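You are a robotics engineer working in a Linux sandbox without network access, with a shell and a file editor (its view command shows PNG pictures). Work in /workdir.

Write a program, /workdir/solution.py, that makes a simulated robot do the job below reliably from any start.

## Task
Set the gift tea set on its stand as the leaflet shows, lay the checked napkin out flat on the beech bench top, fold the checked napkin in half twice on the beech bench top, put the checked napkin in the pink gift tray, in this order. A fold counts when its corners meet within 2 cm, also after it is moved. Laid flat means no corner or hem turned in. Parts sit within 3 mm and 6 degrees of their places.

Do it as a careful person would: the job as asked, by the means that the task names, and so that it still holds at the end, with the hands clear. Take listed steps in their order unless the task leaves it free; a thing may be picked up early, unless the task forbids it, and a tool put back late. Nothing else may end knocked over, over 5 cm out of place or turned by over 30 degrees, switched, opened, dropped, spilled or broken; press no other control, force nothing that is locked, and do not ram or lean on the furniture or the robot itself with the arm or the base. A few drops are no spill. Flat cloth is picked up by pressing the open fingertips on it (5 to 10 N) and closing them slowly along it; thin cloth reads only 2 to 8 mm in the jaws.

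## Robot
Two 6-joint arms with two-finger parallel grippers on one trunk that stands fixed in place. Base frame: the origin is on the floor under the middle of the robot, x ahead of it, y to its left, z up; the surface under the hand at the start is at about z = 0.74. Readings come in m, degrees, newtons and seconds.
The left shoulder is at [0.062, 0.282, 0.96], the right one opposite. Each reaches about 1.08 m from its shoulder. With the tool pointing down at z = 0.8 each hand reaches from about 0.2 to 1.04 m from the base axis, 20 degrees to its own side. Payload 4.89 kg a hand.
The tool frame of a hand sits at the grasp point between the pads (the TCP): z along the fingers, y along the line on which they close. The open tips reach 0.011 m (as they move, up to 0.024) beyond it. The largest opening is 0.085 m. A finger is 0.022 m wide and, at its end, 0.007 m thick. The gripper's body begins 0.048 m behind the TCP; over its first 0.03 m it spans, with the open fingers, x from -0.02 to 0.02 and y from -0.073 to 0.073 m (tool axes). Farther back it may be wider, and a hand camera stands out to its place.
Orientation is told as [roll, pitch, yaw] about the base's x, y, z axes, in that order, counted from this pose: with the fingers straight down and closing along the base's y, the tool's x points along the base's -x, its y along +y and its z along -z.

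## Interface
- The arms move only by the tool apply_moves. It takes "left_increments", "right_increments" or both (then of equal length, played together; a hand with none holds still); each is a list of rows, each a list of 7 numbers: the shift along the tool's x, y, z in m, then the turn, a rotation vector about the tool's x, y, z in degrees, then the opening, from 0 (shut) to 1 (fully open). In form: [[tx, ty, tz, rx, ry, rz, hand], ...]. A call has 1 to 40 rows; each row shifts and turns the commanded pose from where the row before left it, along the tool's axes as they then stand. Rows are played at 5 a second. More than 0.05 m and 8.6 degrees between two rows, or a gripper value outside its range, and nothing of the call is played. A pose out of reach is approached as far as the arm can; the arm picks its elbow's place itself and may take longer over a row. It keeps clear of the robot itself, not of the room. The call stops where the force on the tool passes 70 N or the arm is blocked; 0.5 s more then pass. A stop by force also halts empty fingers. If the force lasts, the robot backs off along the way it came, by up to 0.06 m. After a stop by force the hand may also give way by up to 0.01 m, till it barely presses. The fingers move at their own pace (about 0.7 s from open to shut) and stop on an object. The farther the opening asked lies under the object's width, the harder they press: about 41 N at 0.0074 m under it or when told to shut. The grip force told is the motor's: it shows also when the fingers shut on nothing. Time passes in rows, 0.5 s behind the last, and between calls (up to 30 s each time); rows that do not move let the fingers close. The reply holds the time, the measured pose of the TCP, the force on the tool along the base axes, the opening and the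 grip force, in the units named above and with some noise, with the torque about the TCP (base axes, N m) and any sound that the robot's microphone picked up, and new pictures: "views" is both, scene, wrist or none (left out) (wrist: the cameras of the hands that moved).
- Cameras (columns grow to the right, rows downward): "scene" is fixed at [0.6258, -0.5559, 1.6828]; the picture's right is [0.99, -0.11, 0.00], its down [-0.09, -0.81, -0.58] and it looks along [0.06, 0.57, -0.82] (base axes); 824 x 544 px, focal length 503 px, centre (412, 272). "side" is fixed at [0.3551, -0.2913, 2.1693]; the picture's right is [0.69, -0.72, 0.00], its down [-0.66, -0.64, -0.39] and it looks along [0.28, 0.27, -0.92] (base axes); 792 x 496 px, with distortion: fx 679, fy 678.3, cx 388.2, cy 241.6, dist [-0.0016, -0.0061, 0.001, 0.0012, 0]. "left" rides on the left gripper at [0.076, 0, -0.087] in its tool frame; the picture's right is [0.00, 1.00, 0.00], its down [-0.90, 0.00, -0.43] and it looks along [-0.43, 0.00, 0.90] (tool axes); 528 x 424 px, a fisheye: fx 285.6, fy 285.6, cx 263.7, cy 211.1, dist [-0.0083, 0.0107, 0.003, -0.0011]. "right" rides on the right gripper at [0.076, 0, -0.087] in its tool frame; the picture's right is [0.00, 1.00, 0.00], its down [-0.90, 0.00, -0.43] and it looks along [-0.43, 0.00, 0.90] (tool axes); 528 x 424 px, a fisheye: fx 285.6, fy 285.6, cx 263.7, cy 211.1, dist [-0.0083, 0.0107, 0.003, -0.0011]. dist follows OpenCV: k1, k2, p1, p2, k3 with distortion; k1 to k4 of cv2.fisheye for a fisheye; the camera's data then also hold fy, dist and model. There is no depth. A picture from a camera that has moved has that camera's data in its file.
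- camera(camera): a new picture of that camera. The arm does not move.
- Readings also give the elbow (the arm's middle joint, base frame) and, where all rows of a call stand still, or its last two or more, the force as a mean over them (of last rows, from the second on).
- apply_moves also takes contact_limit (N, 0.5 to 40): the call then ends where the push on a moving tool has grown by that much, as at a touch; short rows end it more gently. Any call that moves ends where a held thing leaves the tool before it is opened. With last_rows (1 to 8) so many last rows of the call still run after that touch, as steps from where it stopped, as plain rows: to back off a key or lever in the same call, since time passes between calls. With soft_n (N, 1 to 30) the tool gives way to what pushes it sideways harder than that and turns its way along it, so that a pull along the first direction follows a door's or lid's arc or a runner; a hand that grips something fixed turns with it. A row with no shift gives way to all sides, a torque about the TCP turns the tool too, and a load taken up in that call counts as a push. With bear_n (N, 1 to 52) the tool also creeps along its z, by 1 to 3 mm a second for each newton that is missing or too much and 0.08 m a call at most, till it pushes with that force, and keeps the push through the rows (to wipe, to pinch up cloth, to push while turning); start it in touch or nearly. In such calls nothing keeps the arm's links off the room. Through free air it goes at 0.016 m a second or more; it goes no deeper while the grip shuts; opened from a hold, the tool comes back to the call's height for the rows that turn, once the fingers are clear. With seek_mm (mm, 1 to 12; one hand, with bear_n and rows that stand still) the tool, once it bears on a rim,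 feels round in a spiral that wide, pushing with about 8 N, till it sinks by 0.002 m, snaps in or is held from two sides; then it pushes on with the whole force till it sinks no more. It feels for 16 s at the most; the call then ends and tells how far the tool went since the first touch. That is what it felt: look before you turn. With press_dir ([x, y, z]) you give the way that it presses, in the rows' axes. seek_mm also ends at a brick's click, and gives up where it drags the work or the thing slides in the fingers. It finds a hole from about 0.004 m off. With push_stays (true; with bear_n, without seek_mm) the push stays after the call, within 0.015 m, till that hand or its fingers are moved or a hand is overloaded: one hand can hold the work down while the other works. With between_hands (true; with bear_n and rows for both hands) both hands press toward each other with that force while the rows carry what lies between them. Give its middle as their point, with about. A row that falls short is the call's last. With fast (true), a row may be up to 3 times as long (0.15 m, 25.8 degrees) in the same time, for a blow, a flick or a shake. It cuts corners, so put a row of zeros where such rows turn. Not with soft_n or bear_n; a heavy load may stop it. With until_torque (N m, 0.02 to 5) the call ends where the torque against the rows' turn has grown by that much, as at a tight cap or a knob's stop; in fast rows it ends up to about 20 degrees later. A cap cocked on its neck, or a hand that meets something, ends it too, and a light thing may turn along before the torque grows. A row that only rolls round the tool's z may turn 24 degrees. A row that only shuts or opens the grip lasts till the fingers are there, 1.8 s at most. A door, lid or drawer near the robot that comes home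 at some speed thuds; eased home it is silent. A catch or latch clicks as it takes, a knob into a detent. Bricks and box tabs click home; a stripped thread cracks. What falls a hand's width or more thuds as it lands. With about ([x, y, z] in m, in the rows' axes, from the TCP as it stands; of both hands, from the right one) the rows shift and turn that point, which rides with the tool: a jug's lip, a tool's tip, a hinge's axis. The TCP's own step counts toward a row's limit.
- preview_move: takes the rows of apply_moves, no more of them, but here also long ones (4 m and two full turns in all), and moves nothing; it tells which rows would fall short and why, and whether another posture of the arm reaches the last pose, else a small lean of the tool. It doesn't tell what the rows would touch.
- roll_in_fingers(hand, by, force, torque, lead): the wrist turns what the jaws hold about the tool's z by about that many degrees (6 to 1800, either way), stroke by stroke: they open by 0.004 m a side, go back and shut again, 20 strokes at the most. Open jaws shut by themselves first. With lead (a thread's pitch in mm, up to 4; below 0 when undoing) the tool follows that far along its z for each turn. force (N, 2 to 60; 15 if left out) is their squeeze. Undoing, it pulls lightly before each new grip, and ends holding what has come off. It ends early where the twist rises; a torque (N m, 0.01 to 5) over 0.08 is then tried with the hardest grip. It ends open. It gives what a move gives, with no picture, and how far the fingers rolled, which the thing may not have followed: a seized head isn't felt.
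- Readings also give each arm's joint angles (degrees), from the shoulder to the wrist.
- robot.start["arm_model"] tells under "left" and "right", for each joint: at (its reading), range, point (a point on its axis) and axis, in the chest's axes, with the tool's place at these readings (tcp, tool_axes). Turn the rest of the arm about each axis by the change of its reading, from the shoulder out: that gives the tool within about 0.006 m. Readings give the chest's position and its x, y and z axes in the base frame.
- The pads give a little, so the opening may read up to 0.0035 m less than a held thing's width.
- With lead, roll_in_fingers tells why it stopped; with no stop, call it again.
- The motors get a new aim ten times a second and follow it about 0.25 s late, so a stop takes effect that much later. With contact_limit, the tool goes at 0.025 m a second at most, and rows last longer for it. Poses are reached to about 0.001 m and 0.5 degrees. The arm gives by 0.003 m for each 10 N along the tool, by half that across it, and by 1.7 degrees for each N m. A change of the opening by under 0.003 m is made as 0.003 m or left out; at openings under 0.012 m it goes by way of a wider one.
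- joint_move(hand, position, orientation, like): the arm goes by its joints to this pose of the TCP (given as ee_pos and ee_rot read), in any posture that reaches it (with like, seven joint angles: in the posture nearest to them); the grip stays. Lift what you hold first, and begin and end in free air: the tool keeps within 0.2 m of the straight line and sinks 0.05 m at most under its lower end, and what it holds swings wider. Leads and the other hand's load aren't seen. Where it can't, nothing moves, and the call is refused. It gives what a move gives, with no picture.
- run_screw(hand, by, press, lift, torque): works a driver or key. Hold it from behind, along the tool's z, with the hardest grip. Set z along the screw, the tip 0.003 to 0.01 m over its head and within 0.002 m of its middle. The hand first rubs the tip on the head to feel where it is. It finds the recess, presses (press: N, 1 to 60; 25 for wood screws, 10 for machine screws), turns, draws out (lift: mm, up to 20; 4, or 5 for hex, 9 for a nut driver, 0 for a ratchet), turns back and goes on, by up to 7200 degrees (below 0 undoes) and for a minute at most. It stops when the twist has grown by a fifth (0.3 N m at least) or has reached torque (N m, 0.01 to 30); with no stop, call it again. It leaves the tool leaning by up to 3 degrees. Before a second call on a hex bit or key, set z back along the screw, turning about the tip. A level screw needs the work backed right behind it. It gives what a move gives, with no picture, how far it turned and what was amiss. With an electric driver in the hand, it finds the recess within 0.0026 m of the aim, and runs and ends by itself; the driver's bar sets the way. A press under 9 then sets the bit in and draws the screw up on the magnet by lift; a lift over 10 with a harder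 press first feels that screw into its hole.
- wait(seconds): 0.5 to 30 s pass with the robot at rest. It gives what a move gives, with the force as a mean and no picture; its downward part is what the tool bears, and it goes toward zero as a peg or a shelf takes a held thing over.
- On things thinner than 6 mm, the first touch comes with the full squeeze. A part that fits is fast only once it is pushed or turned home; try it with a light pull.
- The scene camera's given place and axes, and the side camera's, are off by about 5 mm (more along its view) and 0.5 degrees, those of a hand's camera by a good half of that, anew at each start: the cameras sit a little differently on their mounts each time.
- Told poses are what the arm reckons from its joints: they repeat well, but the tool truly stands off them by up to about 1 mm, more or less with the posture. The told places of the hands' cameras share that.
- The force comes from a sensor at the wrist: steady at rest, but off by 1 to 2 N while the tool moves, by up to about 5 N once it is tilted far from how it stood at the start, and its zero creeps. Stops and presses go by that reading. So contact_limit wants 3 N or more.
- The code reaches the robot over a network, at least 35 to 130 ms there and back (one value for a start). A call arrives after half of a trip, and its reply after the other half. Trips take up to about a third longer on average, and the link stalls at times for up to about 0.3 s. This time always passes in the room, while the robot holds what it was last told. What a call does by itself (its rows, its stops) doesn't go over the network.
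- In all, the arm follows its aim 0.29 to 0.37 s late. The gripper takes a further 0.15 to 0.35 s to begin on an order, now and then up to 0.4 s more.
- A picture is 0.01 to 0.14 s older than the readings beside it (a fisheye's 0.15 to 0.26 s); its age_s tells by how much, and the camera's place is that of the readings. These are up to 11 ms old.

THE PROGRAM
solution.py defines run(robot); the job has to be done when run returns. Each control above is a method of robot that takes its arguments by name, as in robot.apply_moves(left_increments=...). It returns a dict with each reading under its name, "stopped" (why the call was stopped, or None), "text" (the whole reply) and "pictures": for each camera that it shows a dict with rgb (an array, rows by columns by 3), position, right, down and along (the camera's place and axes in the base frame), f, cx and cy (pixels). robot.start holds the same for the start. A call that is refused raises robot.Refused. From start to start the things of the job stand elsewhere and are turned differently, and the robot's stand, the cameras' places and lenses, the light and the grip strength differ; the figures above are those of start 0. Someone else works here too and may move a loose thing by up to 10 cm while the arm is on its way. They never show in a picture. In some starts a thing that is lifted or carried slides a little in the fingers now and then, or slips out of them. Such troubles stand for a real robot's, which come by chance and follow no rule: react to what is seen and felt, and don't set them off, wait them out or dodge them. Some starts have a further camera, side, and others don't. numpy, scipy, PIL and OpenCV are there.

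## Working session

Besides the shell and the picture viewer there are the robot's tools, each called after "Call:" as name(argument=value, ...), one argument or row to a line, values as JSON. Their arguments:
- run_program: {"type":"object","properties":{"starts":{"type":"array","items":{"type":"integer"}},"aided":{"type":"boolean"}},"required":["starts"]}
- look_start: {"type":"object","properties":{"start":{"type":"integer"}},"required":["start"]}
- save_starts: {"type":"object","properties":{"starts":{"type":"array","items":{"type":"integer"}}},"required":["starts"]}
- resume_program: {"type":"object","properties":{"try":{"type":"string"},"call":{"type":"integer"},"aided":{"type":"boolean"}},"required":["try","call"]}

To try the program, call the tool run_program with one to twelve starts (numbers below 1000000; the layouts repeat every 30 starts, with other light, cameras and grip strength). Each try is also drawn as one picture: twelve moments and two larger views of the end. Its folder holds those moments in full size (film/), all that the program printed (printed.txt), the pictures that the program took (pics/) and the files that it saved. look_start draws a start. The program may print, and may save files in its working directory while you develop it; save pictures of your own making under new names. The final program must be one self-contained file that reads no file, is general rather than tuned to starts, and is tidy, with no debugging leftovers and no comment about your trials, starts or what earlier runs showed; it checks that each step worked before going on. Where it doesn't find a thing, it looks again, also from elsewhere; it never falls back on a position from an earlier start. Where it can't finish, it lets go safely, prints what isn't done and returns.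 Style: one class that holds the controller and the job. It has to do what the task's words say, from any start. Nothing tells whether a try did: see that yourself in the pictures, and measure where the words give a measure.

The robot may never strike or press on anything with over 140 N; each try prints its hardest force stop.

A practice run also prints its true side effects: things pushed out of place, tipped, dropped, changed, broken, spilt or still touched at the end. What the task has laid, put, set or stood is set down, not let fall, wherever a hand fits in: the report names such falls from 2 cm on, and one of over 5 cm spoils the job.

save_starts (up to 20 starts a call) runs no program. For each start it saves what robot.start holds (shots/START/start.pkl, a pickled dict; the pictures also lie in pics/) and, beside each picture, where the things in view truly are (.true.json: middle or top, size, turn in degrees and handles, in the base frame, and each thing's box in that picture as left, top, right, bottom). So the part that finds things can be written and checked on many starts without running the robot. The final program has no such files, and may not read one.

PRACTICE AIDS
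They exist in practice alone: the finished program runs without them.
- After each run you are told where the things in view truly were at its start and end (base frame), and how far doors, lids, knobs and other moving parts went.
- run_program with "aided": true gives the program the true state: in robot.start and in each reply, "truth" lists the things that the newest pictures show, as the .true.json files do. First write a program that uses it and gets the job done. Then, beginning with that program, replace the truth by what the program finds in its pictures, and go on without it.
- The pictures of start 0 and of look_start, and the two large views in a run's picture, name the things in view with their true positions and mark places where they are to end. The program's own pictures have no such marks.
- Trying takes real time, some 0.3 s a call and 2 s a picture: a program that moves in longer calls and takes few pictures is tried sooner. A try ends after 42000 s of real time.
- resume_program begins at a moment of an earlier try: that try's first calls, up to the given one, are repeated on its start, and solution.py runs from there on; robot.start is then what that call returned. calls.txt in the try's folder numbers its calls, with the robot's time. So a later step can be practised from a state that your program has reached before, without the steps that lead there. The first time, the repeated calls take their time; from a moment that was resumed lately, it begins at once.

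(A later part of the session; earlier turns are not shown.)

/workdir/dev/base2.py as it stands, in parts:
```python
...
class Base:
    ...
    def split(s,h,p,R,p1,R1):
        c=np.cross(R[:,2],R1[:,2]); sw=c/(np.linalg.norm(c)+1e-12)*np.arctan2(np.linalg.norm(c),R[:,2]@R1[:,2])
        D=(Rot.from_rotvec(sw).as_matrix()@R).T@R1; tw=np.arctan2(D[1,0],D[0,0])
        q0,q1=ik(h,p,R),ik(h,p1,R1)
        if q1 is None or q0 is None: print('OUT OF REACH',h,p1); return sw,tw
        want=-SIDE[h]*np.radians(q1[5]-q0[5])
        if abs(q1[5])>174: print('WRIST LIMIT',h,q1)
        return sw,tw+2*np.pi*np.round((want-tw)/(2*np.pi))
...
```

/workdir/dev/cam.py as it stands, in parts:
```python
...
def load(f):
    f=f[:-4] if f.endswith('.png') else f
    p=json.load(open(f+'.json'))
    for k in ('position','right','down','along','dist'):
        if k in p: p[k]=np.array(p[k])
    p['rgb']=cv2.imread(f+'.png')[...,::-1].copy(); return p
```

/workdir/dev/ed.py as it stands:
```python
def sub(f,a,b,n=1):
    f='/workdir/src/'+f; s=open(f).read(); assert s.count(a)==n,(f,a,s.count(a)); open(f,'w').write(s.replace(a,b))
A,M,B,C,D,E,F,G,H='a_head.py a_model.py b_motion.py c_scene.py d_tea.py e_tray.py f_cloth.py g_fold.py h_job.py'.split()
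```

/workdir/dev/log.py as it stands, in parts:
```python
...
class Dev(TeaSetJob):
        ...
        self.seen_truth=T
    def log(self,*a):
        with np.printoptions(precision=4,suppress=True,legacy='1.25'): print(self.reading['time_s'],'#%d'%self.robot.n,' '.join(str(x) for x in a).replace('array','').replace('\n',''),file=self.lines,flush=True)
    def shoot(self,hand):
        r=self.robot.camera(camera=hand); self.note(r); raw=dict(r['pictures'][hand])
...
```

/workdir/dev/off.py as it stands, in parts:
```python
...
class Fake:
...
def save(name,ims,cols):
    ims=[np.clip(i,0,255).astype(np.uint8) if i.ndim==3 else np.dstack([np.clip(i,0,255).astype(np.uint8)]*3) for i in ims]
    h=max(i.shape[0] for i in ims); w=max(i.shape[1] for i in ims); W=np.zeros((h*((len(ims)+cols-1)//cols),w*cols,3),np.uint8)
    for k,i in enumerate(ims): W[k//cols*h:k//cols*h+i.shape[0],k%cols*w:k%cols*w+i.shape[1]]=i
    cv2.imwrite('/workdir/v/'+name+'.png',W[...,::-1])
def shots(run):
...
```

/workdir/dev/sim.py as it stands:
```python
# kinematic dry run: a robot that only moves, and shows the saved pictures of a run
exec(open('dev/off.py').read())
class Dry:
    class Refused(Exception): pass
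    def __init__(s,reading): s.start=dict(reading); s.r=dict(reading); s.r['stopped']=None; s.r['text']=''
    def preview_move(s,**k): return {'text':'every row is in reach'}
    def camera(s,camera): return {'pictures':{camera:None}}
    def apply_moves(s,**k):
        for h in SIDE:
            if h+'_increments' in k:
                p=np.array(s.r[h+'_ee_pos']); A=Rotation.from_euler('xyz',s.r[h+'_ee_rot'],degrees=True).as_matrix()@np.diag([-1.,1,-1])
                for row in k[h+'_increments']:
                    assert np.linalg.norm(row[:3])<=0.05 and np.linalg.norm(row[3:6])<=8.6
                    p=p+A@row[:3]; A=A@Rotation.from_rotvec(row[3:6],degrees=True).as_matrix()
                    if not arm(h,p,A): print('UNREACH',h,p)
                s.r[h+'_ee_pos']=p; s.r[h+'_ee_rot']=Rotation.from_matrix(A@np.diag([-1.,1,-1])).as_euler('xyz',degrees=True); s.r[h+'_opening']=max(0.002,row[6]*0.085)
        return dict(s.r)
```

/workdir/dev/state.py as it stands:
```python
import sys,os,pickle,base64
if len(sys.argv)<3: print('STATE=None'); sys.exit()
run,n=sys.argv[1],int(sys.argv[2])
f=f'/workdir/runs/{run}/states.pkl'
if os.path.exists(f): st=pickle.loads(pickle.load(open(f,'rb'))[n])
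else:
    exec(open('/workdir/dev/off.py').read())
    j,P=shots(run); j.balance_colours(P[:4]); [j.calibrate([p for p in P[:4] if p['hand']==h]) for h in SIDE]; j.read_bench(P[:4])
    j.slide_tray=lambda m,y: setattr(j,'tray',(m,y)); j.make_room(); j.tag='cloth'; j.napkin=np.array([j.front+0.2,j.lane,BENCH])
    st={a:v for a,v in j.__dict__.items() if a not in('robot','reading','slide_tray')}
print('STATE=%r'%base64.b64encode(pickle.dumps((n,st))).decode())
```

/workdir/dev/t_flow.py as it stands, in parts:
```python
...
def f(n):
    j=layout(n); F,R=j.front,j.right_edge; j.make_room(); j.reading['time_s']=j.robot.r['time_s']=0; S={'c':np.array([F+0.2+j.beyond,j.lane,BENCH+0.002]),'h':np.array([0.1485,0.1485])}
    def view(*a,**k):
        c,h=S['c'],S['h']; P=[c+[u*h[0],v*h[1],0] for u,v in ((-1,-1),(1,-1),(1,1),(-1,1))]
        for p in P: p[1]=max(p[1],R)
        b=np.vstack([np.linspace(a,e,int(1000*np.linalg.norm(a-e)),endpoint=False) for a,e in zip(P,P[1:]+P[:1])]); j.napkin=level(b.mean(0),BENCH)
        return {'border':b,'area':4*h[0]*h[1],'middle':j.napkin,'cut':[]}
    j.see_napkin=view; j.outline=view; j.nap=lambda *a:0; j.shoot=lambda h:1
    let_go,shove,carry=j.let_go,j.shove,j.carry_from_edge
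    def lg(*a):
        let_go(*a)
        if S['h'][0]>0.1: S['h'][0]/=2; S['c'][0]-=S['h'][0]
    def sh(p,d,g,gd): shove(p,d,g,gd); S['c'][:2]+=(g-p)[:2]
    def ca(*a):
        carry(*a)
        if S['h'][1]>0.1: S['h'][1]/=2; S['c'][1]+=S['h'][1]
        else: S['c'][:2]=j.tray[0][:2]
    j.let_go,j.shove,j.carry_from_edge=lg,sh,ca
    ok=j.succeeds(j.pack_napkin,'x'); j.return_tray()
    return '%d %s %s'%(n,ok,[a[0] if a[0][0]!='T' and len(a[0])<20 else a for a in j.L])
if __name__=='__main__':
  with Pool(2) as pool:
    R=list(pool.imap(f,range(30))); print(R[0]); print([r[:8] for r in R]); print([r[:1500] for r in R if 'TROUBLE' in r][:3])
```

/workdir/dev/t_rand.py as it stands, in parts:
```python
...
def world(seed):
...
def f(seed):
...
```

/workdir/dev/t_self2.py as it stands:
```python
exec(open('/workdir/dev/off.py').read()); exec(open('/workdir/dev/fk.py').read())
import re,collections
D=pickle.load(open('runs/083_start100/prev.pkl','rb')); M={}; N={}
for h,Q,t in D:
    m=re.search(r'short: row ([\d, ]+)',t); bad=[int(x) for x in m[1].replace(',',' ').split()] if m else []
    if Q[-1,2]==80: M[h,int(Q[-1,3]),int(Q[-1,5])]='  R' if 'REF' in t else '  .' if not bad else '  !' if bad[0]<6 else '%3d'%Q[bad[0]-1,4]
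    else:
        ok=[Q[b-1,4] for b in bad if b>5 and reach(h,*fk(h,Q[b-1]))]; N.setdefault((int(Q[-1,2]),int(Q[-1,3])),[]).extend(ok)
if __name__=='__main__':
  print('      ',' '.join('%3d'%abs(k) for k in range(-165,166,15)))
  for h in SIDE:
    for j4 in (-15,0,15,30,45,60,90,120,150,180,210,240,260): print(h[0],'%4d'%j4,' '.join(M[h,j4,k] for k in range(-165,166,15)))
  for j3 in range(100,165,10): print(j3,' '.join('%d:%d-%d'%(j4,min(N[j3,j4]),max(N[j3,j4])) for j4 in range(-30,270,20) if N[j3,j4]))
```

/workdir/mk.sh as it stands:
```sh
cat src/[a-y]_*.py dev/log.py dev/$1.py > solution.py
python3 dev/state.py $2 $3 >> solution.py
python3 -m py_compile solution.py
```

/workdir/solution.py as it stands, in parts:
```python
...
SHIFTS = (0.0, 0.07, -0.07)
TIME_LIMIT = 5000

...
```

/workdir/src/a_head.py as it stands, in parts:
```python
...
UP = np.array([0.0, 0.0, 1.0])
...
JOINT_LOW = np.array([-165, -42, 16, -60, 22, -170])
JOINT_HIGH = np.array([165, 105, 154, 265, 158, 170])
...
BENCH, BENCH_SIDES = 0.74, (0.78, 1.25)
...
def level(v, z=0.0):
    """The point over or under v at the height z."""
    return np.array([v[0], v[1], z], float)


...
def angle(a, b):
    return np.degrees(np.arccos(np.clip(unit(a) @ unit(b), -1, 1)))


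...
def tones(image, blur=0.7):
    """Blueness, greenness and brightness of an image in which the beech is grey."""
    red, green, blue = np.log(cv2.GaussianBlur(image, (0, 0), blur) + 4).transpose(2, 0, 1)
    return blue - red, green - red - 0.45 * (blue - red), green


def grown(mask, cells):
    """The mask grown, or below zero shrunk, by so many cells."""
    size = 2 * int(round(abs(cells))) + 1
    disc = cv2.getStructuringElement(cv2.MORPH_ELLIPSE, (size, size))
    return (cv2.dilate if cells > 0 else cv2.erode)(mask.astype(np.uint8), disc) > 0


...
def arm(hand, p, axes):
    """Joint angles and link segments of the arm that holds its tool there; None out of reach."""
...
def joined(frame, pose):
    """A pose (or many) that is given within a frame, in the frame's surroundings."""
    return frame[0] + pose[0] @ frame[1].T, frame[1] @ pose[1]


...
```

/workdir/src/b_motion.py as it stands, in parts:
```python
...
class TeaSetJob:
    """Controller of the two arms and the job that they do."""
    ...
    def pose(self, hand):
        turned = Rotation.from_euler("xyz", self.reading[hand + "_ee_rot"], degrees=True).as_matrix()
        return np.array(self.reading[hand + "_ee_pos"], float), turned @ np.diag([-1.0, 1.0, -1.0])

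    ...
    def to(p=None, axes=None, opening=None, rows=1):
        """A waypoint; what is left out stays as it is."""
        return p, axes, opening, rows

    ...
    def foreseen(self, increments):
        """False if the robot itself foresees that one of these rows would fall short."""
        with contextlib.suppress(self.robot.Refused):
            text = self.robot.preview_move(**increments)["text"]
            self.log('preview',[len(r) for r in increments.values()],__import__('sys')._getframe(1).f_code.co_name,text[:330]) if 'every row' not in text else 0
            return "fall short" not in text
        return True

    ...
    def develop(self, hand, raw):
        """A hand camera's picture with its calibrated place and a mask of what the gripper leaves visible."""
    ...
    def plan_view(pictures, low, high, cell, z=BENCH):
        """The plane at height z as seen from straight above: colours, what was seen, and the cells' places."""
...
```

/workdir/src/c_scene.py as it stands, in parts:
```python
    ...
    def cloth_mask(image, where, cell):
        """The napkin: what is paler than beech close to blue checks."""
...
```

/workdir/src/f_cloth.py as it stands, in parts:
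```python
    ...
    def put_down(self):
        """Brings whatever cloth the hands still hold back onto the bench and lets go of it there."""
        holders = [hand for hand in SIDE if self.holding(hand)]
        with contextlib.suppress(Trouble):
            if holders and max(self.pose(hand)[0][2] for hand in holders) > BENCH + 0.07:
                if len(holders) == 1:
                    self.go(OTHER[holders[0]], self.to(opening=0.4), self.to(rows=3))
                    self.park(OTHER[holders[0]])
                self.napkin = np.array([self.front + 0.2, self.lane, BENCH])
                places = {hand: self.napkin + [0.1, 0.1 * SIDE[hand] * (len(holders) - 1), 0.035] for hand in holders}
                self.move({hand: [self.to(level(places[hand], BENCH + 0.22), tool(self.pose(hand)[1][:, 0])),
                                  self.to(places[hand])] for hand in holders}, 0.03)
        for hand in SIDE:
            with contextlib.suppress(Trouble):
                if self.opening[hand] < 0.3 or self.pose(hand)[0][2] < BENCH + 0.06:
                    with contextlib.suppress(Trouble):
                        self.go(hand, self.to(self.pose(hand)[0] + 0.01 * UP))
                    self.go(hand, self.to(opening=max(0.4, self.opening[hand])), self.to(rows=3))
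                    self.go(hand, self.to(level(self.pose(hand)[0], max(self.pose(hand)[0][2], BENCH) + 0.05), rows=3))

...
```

```bash
cd /workdir && cat > /tmp/e3.py <<'EOF'
exec(open('dev/ed.py').read())
sub(B,''',text[:330]) if 'every row' not in text else 0''',''',text[:330])''')
sub(F,'self.to(level(self.pose(hand)[0], max(self.pose(hand)[0][2], BENCH) + 0.05), rows=3)','self.to(self.pose(hand)[0] + 0.05 * UP, rows=3)')
s=open('dev/log.py').read(); s=s.replace("    def log(self,*a):\n","    def log(self,*a):\n        if a[0]=='preview' and 'every row' in a[-1]: return\n"); open('dev/log.py','w').write(s)
s=open('dev/t_flow.py').read(); s=s.replace("[a[0] if a[0][0]!='T' and len(a[0])<20 else a for a in j.L]","[a[1:] if a[0][0]!='T' else a for a in j.L if a[0][0]=='T' or a[0] in('turning','plan')]").replace("print(R[0]); print([r[:8] for r in R]);","import collections; print(collections.Counter(r.split(' ',1)[1][:200] for r in R));"); open('dev/t_flow.py','w').write(s)
EOF
python3 /tmp/e3.py; export OMP_NUM_THREADS=1; time python3 dev/t_flow.py 2>&1 | tail -5 | cut -c1-2500; time timeout 500 python3 dev/t_rand.py "range(30)" 2>&1 | cut -c1-110
```

```text
Counter({"True [(0, [('right', 0, 45), ('left', 0, 45)]), (-72, 50, 1), (-72, 43, 1)]": 9, "True [(60, [('right', 0, 52), ('left', 0, 52)]), (-72, 50, 1), (-72, 43, 1)]": 3, "True [(15, [('right', 0, 47), ('left', 0, 45)]), (-72, 50, 1), (-72, 43, 1)]": 3, "True [(56, [('right', 0, 32), ('left', 0, 52)]), (-72, 50, 1), (-72, 43, 1)]": 2, "True [(30, [('right', 0, 47), ('left', 0, 47)]), (-72, 50, 1), (-72, 43, 1)]": 2, "True [(45, [('right', 0, 52), ('left', 0, 47)]), (-72, 50, 1), (-72, 43, 1)]": 2, "True [(56, [('right', 0, 43), ('left', 0, 45)]), (-72, 50, 1), (-72, 43, 1)]": 1, "True [(30, [('right', 0, 45),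 ('left', 0, 52)]), (-72, 50, 1), (-72, 43, 1)]": 1, "True [(106, [('right', 0, 20), ('left', 0, 43)]), (-72, 50, 1), (-72, 43, 1)]": 1, "True [(97, [('right', 0, 43), ('left', 0, 35)]), (-72, 50, 1), (-72, 43, 1)]": 1, "True [(30, [('right', 0, 52), ('left', 0, 45)]), (-72, 50, 1), (-72, 43, 1)]": 1, "True [(71, [('right', 0, 43), ('left', 0, 47)]), (-72, 50, 1), (-72, 43, 1)]": 1, "True [(15, [('right', 0, 45), ('left', 0, 47)]), (-72, 50, 1), (-72, 43, 1)]": 1, "True [(45, [('right', 0, 47), ('left', 0, 52)]), (-72, 50, 1), (-72, 43, 1)]": 1, "True [(86, [('right', 0, 43), ('left', 0, 52)]), (-72, 50, 1), (-72, 43, 1)]": 1})
[]
0 (0,0) ok p95>0> l0> c0> c0> c0> c44> 17s
1 (1,1) ok p0> l0> c0> c0> c42> c0> 12s
2 (2,2) ok p0> l0> c0> c0> c0> c49> 10s
3 (3,3) FAIL p0> l58>X
4 (4,4) LOOP p0> l162>162>162>162>162>162>162>
5 (5,5) ok p0> l0> c0> c0> c0> c107>105>0> 14s
6 (6,6) ok p0> l0> c0> c0> c0> c0> 11s
7 (7,7) ok p171>92> l118>55> c39> c0> c0> c0> 13s
8 (8,8) ok p95>0> l0> c0> c0> c107>0> c0> 13s
9 (9,9) ok p0> l0> c0> c0> c0> c30> 10s
10 (10,10) ok p0> l0> c37> c0> c0> c106>0> 11s
11 (11,11) ok p0> l0> c0> c0> c50> c0> 9s
12 (12,12) ok p0> l0> c0> c0> c0> c42> 9s
13 (13,13) ok p0> l0> c36> c0> c0> c0> 8s
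14 (14,14) ok p0> l0> c44> c43> c43> c0> 8s
15 (15,15) ok p0> l58>0> c0> c0> c0> c52> 11s
16 (16,16) ok p0> l0> c39> c36> c0> c108>0> 10s
17 (17,17) ok p0> l0> c104> c0> c0> c0> 10s
18 (18,18) ok p0> l0> c0> c0> c0> c108>0> 11s
19 (19,19) ok p93>0> l0> c0> c0> c0> c42> 11s
20 (20,20) ok p93>0> l0> c0> c0> c0> c0> 11s
21 (21,21) ok p0> l0> c0> c0> c0> c47> 9s
22 (22,22) ok p0> l0> c0> c102>0> c0> c0> 12s
23 (23,23) ok p0> l0> c0> c0> c0> c0> 10s
24 (24,24) ok p95> l0> c0> c0> c49> c0> 9s
25 (25,25) ok p0> l0> c38> c0> c0> c64> 9s
26 (26,26) ok p0> l0> c0> c0> c0> c43> 9s
27 (27,27) FAIL p0> l0>X
28 (28,28) ok p0> l0> c0> c0> c0> c45> 9s
29 (29,29) ok p0> l0> c0> c45> c41> c0> 8s
real	0m54.226s
user	1m46.878s
sys	0m0.114s

real	2m39.738s
user	4m41.220s
sys	0m26.642s
```

```bash
cd /workdir && cat > dev/t_lid.py <<'EOF'
exec(open('dev/t_rand.py').read().split("if __name__")[0])
new=reach
def reach(hand,p,axes):
    found = arm(hand, p, axes)
    return found if found and (found[0] > JOINT_LOW).all() and (found[0] < JOINT_HIGH).all() else None
pc=TeaSetJob.plan_carry
def plan(j,kind,pose,goal):
    r=pc(j,kind,pose,goal)
    if kind=='lid':
        for q in (joined(pose,r[0]),joined(r[3],r[0])): print('  ',arm('left',*q)[0].round(),q[0],bool(new('left',*q)))
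    return r
TeaSetJob.plan_carry=plan
for s in (3,4,27): print(f(s))
EOF
OMP_NUM_THREADS=1 python3 dev/t_lid.py; python3 dev/t_self2.py | tail -7 | cut -c1-250; cat dev/m14.py
```

```text
3 (3,3) FAIL p0> l58>X
   [   0.   45.   86.  134.   97. -138.] [0.77  0.314 0.772] True
   [-37.  23. 130. 160.  86. 126.] [0.527 0.58  0.772] True
   [-34.  25. 122. 143.  90. -37.] [0.53  0.581 0.772] True
   [-34.  25. 122. 143.  90. -37.] [0.53  0.581 0.772] True
   [-34.  25. 122. 143.  90. -37.] [0.53  0.581 0.772] True
   [-34.  25. 122. 143.  90. -37.] [0.53  0.581 0.772] True
   [-34.  25. 122. 143.  90. -37.] [0.53  0.581 0.772] True
   [-34.  25. 122. 143.  90. -37.] [0.53  0.581 0.772] True
   [-34.  25. 122. 143.  90. -37.] [0.53  0.581 0.772] True
   [-34.  25. 122. 143.  90. -37.] [0.53  0.581 0.772] True
   [-34.  25. 122. 143.  90. -37.] [0.53  0.581 0.772] True
   [-34.  25. 122. 143.  90. -37.] [0.53  0.581 0.772] True
   [-34.  25. 122. 143.  90. -37.] [0.53  0.581 0.772] True
   [-34.  25. 122. 143.  90. -37.] [0.53  0.581 0.772] True
4 (4,4) LOOP p0> l162>162>162>162>162>162>162>
27 (27,27) FAIL p0> l0>X
100 
110 
120 
130 
140 
150 
160 
def fk(hand,q):
    side=SIDE[hand]; j1,j2,j3,j4,j5,j6=np.radians(q); pan=-side*j1; out=np.array([np.cos(pan),np.sin(pan),0]); inward=side*np.array([out[1],-out[0],0])
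    u=.425*np.sin(j2)+.392*np.sin(j2+j3); v=.425*np.cos(j2)+.392*np.cos(j2+j3); b=j4-j2-j3; bend=np.cos(b)*out+np.sin(b)*UP
    wrist=np.array([0.06,0.42*side,0.96])+u*out+v*UP+0.134*inward+0.1*bend; z=np.cos(j5)*inward+np.sin(j5)*side*np.cross(bend,inward)
    x=-np.cos(j6)*bend+np.sin(side*j6)*np.cross(z,bend); return wrist+0.242*z,np.column_stack([x,np.cross(z,x),z])
def main(j):
    out=[]; t0=time.time()
    def test(hand,Q):
        now=j.pose(hand); q0=arm(hand,*now)[0]; Q=[q0+(Q[0]-q0)*f for f in np.linspace(0,1,7)[1:-1]]+list(Q); rows=[]
        for q in Q:
            p,A=fk(hand,q); rows.append([*map(float,(p-now[0])@now[1]),*map(float,Rotation.from_matrix(now[1].T@A).as_rotvec(degrees=True)),1.0]); now=p,A
        try: text=j.robot.r.preview_move(**{hand+'_increments':rows})['text']
        except j.robot.Refused as e: text='REFUSED '+str(e)
        out.append((hand,np.array(Q),text))
    j.park('left','right')
    for hand in SIDE:
      for j4 in (-15,0,15,30,45,60,90,120,150,180,210,240,260):
        for j6 in range(-165,166,15):
            test(hand,np.array([[-10,20,80,j4,j5,j6] for j5 in (np.arange(90,160,2) if j4<31 else np.arange(126,161,1))],float))
    for j3 in range(100,165,10):
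      for j4 in range(-30,270,20):
        for j6 in (-150,-90,0,90):
            test('left',np.array([[-20,-10,j3,j4,j5,j6] for j5 in (*range(80,20,-10),*range(40,141,10))],float))
    pickle.dump(out,open('prev.pkl','wb')); print(len(out),time.time()-t0)
```

```bash
cd /workdir && cat > dev/t_lid.py <<'EOF'
exec(open('dev/t_rand.py').read().split("if __name__")[0])
if len(sys.argv)>1:
    exec(''.join(open(f).read() for f in sorted(glob.glob('/workdir/src_077/[a-y]_*.py'))))
for s in (3,4,27): print(f(s)); j,_,_=world(s); print([(k,p[0],round(angle(p[1][:,2],UP))) for k,p in j.loose if k=='lid'])
EOF
OMP_NUM_THREADS=1 python3 dev/t_lid.py old; cat dev/t_ex.py; grep -hE "examine lid|plan lid" runs/074_start63/log.txt runs/074_start64/log.txt runs/077_start117/log.txt | cut -c1-160
```

```text
3 (3,3) FAIL p0> l58>X
[('lid', array([0.66 , 0.175, 0.746]), 59)]
4 (4,4) LOOP p0> l162>162>162>162>162>162>162>
[('lid', array([0.769, 0.313, 0.765]), 163)]
27 (27,27) FAIL p0> l0>X
[('lid', array([0.602, 0.192, 0.74 ]), 0)]
# replay every plan_carry of a run's start with the exact pose: t_ex.py RUN_startN [kind]
exec(open('dev/sim.py').read())
import re,time
np.set_printoptions(precision=3,suppress=True,linewidth=200,legacy='1.25')
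TeaSetJob.told=lambda s,*a:''
TeaSetJob.log=lambda s,*a: print('   ',*a) if a[0]=='plan' else None
for run in sys.argv[2:]:
    S=pickle.load(open(f'runs/{run}/shots.pkl','rb')); _,P=shots(run); ST=pickle.load(open(f'runs/{run}/states.pkl','rb'))
    for l in open(f'runs/{run}/log.txt'):
        m=re.match(r'\S+ #(\d+) plan (%s) '%sys.argv[1],l)
        if not m: continue
        call,kind=int(m[1]),m[2]; print(run,l[:110].strip())
        pics=[p for p,s in zip(P,S) if s['call']<=call][-3:]
        j=TeaSetJob(Dry(pics[-1]['reading'])); j.__dict__.update(pickle.loads(ST[call-1]))
        c=target(pics[0],0.18); pose=j.examine(pics,kind,(c-MIDDLE[kind],np.eye(3))); slot=min(set(range(6))-set(j.placed))
        try: j.plan_carry(kind,pose,j.place_of(slot))
        except Trouble as t: print('   ',t)
193.7 #72 examine lid [0.03, 0.05, 0.06] at [669.3 166.7 753.7] tilt 56.4 yaw 35.1 ERR [-0.7 -0.3  1.7] true tilt 55 yaw -143
193.7 #72 plan lid 16.9 play 0.006 width 0.023 direct False tilts 23 35 rest 15 grip [-0.0136  0.0136  0.0203] [ 0.7071  0.7071 -0.    ] end [0.438  0.093  0.74
232.5 #92 examine lid [0.03, 0.03, 0.03] at [430.6  94.9 754.2] tilt 0.3 yaw 6.6 ERR [-0.4 -0.1  1.2] true tilt 0 yaw -149
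232.5 #92 plan lid 4.4 play 0.012 width 0.023 direct True tilts 0 0 rest 0 grip [0.     0.     0.0311] [-0. -1.  0.] end [0.4586 0.2939 0.7867]
316.6 #119 examine lid [0.02, 0.03, 0.02] at [333.7 142.1 753.4] tilt 53.5 yaw 8.7 ERR [-0.3  0.1  0.4] true tilt 54 yaw 114
316.6 #119 plan lid 7.8 play 0.012 width 0.023 direct True tilts 44 10 rest 0 grip [ 0.0075 -0.002   0.0301] [-0.2588 -0.9659 -0.    ] end [0.4585 0.2938 0.7867
365.4 #140 examine lid [0.05, 0.05, 0.05] at [458.8 294.3 800. ] tilt 0.7 yaw -99.5 ERR [-0.2  0.3  0. ] true tilt 0 yaw 20
610.1 #270 examine lid [0.05, 0.05, 0.06] at [458.4 294.3 800. ] tilt 0.7 yaw -108.2 ERR [-0.6  0.3 -0. ] true tilt 0 yaw 20
1452.3 #666 examine lid [0.08, 0.08, 0.05] at [458.6 294.2 799.9] tilt 1.6 yaw -96.1 ERR [-0.4  0.2 -0.1] true tilt 0 yaw 20
109.1 #45 examine lid [0.02, 0.01, 0.02] at [775.7 316.4 748.3] tilt 121.4 yaw 80.3 ERR [-0.3  0.4  0.3] true tilt 121 yaw 115
109.1 #45 plan lid 14.1 play 0.012 width 0.023 direct False tilts 32 35 rest 55 grip [0.0051 0.0192 0.0093] [ 0.9659 -0.2588  0.    ] end [0.486  0.461  0.7455]
151.8 #65 examine lid [0.03, 0.03, 0.03] at [480.3 461.4 752.6] tilt 54.8 yaw -103.8 ERR [0.3 0.4 0.6] true tilt 54 yaw -134
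151.8 #65 plan lid 8.1 play 0.012 width 0.023 direct False tilts 15 40 rest 0 grip [0.     0.0097 0.0271] [-1.  0.  0.] end [0.486  0.461  0.7401]
188.7 #85 examine lid [0.03, 0.02, 0.03] at [487.2 461.2 752.4] tilt 1.3 yaw -87.8 ERR [ 0.2  0.2 -0.6] true tilt 0 yaw -135
188.7 #85 plan lid 4.4 play 0.012 width 0.023 direct True tilts 0 0 rest 0 grip [0.     0.     0.0311] [0. 1. 0.] end [0.4631 0.2408 0.7867]
229.6 #105 examine lid [0.08, 0.07, 0.08] at [463.1 241.1 799.7] tilt 0.2 yaw 120.4 ERR [ 0.1  0.1 -0.3] true tilt 0 yaw 71
516.2 #255 examine lid [0.1, 0.02, 0.11] at [463.1 241.1 799.4] tilt 1.0 yaw 125.9 ERR [ 0.1  0.1 -0.6] true tilt 0 yaw 71
1847.7 #896 examine lid [0.05, 0.04, 0.04] at [463.  241.1 799.4] tilt 0.9 yaw 111.8 ERR [-0.   0.1 -0.6] true tilt 0 yaw 71
113.7 #45 examine lid [0.08, 0.04, 0.14] at [601.8 193.1 760. ] tilt 1.0 yaw -16.7 ERR [-0.2  0.1  1. ] true tilt 0 yaw -90
113.7 #45 plan lid 5.3 play 0.012 width 0.023 direct True tilts 0 0 rest 0 grip [0.     0.     0.0311] [0. 1. 0.] end [0.432  0.1783 0.7868]
151.1 #65 examine lid [0.15, 0.08, 0.23] at [432.4 179.3 799.5] tilt 0.9 yaw -80.7 ERR [-0.6  0.3 -0.5] true tilt 0 yaw -165
382.4 #176 examine lid [0.09, 0.08, 0.13] at [432.2 179.2 799.6] tilt 0.8 yaw -77.9 ERR [-0.8  0.2 -0.4] true tilt 0 yaw -165
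1892.6 #1247 examine lid [0.12, 0.08, 0.13] at [432.4 179.3 799.3] tilt 0.9 yaw -76.3 ERR [-0.6  0.3 -0.7] true tilt 0 yaw -165
```

```bash
cd /workdir && cat > dev/t_tint.py <<'EOF'
exec(open('/workdir/dev/off.py').read())
from multiprocessing import Pool
import os
def f(run):
    S=pickle.load(open(f'runs/{run}/shots.pkl','rb')); j=TeaSetJob(Fake(S[0]['reading'])); out=[]
    S=[s for s in S if s['tag']=='cloth' and s['by'][0]=='look' and 'checked napkin' in s['truth'] and 'see_tray' not in s['by']]
    for s in S[::max(1,len(S)//14)]:
        j.reading=s['reading']; j.mount[s['hand']]=s['mount']; j.balance[s['hand']]=s['balance']; p=j.develop(s['hand'],{**s['raw'],'rgb':cv2.imdecode(s['raw']['rgb'],1)})
        c=np.array(s['truth']['checked napkin'][0]['centre']); cell=0.00125
        image,seen,places=j.plan_view([p],c-0.25,c+0.25,cell,BENCH+0.002); st=pickle.loads(list(pickle.load(open(f'runs/{run}/states.pkl','rb')).values())[20])
        where=seen&(places[...,0]>st['front']+0.01)&(places[...,1]>st['right_edge']+0.01); m=j.cloth_mask(image,where,cell); blue,green,_=tones(image)
        ring=grown(m,0.03/cell)&~grown(m,0.012/cell)&where&(green>-0.08)&(blue<0.4)
        if ring.sum()>500: out.append((np.percentile(blue[ring],80),image*seen[...,None],m))
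    t,im,m=max(out,key=lambda o:o[0]) if out else (0,None,None)
    if out: im[m&~grown(m,-1)]=(255,0,0)
    return t,run,im
if __name__=='__main__':
    with Pool(2) as pool: R=sorted(pool.map(f,[r for r in os.listdir('runs') if r[:3] in('074','075','077')]),key=lambda r:-r[0])
    print([(r[1][4:],round(float(r[0]),2)) for r in R]); save('e',[r[2] for r in R[:3]],3)
EOF
time OMP_NUM_THREADS=1 python3 dev/t_tint.py
```

```text
[('start77', 0.33), ('start71', 0.24), ('start65', 0.23), ('start85', 0.19), ('start92', 0.18), ('start72', 0.17), ('start68', 0.17), ('start62', 0.16), ('start96', 0.16), ('start89', 0.16), ('start66', 0.16), ('start86', 0.16), ('start102', 0.16), ('start117', 0.15), ('start109', 0.14), ('start69', 0.14), ('start76', 0.14), ('start60', 0.13), ('start67', 0.13), ('start110', 0.13), ('start74', 0.13), ('start95', 0.12), ('start63', 0.11), ('start75', 0.11), ('start111', 0.11), ('start61', 0.11), ('start78', 0.1), ('start64', 0.1), ('start73', 0.1), ('start99', 0.09), ('start90', 0.09), ('start80', 0.0), ('start79', 0.0), ('start97', 0.0), ('start70', 0.0), ('start100', 0.0)]
real	0m10.753s
user	0m16.781s
sys	0m2.776s
```

View /workdir/v/e.png

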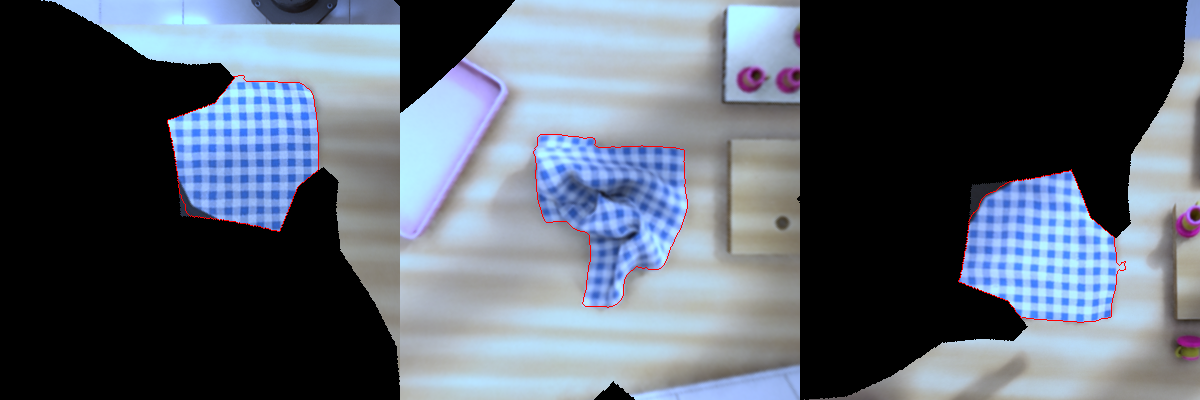

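```bash
cd /workdir && python3 dev/strip.py && rm -rf src_084 && cp -r src src_084 && sh mk.sh m7 && sed -i 's/^TIME_LIMIT = 5000/TIME_LIMIT = 2800/' solution.py && grep -n "^TIME_LIMIT" solution.py
```

```text
unused function __init__
unknown attributes set()
1973 lines, longest 159 over 140: 13 over 120: 104
42:TIME_LIMIT = 2800
```

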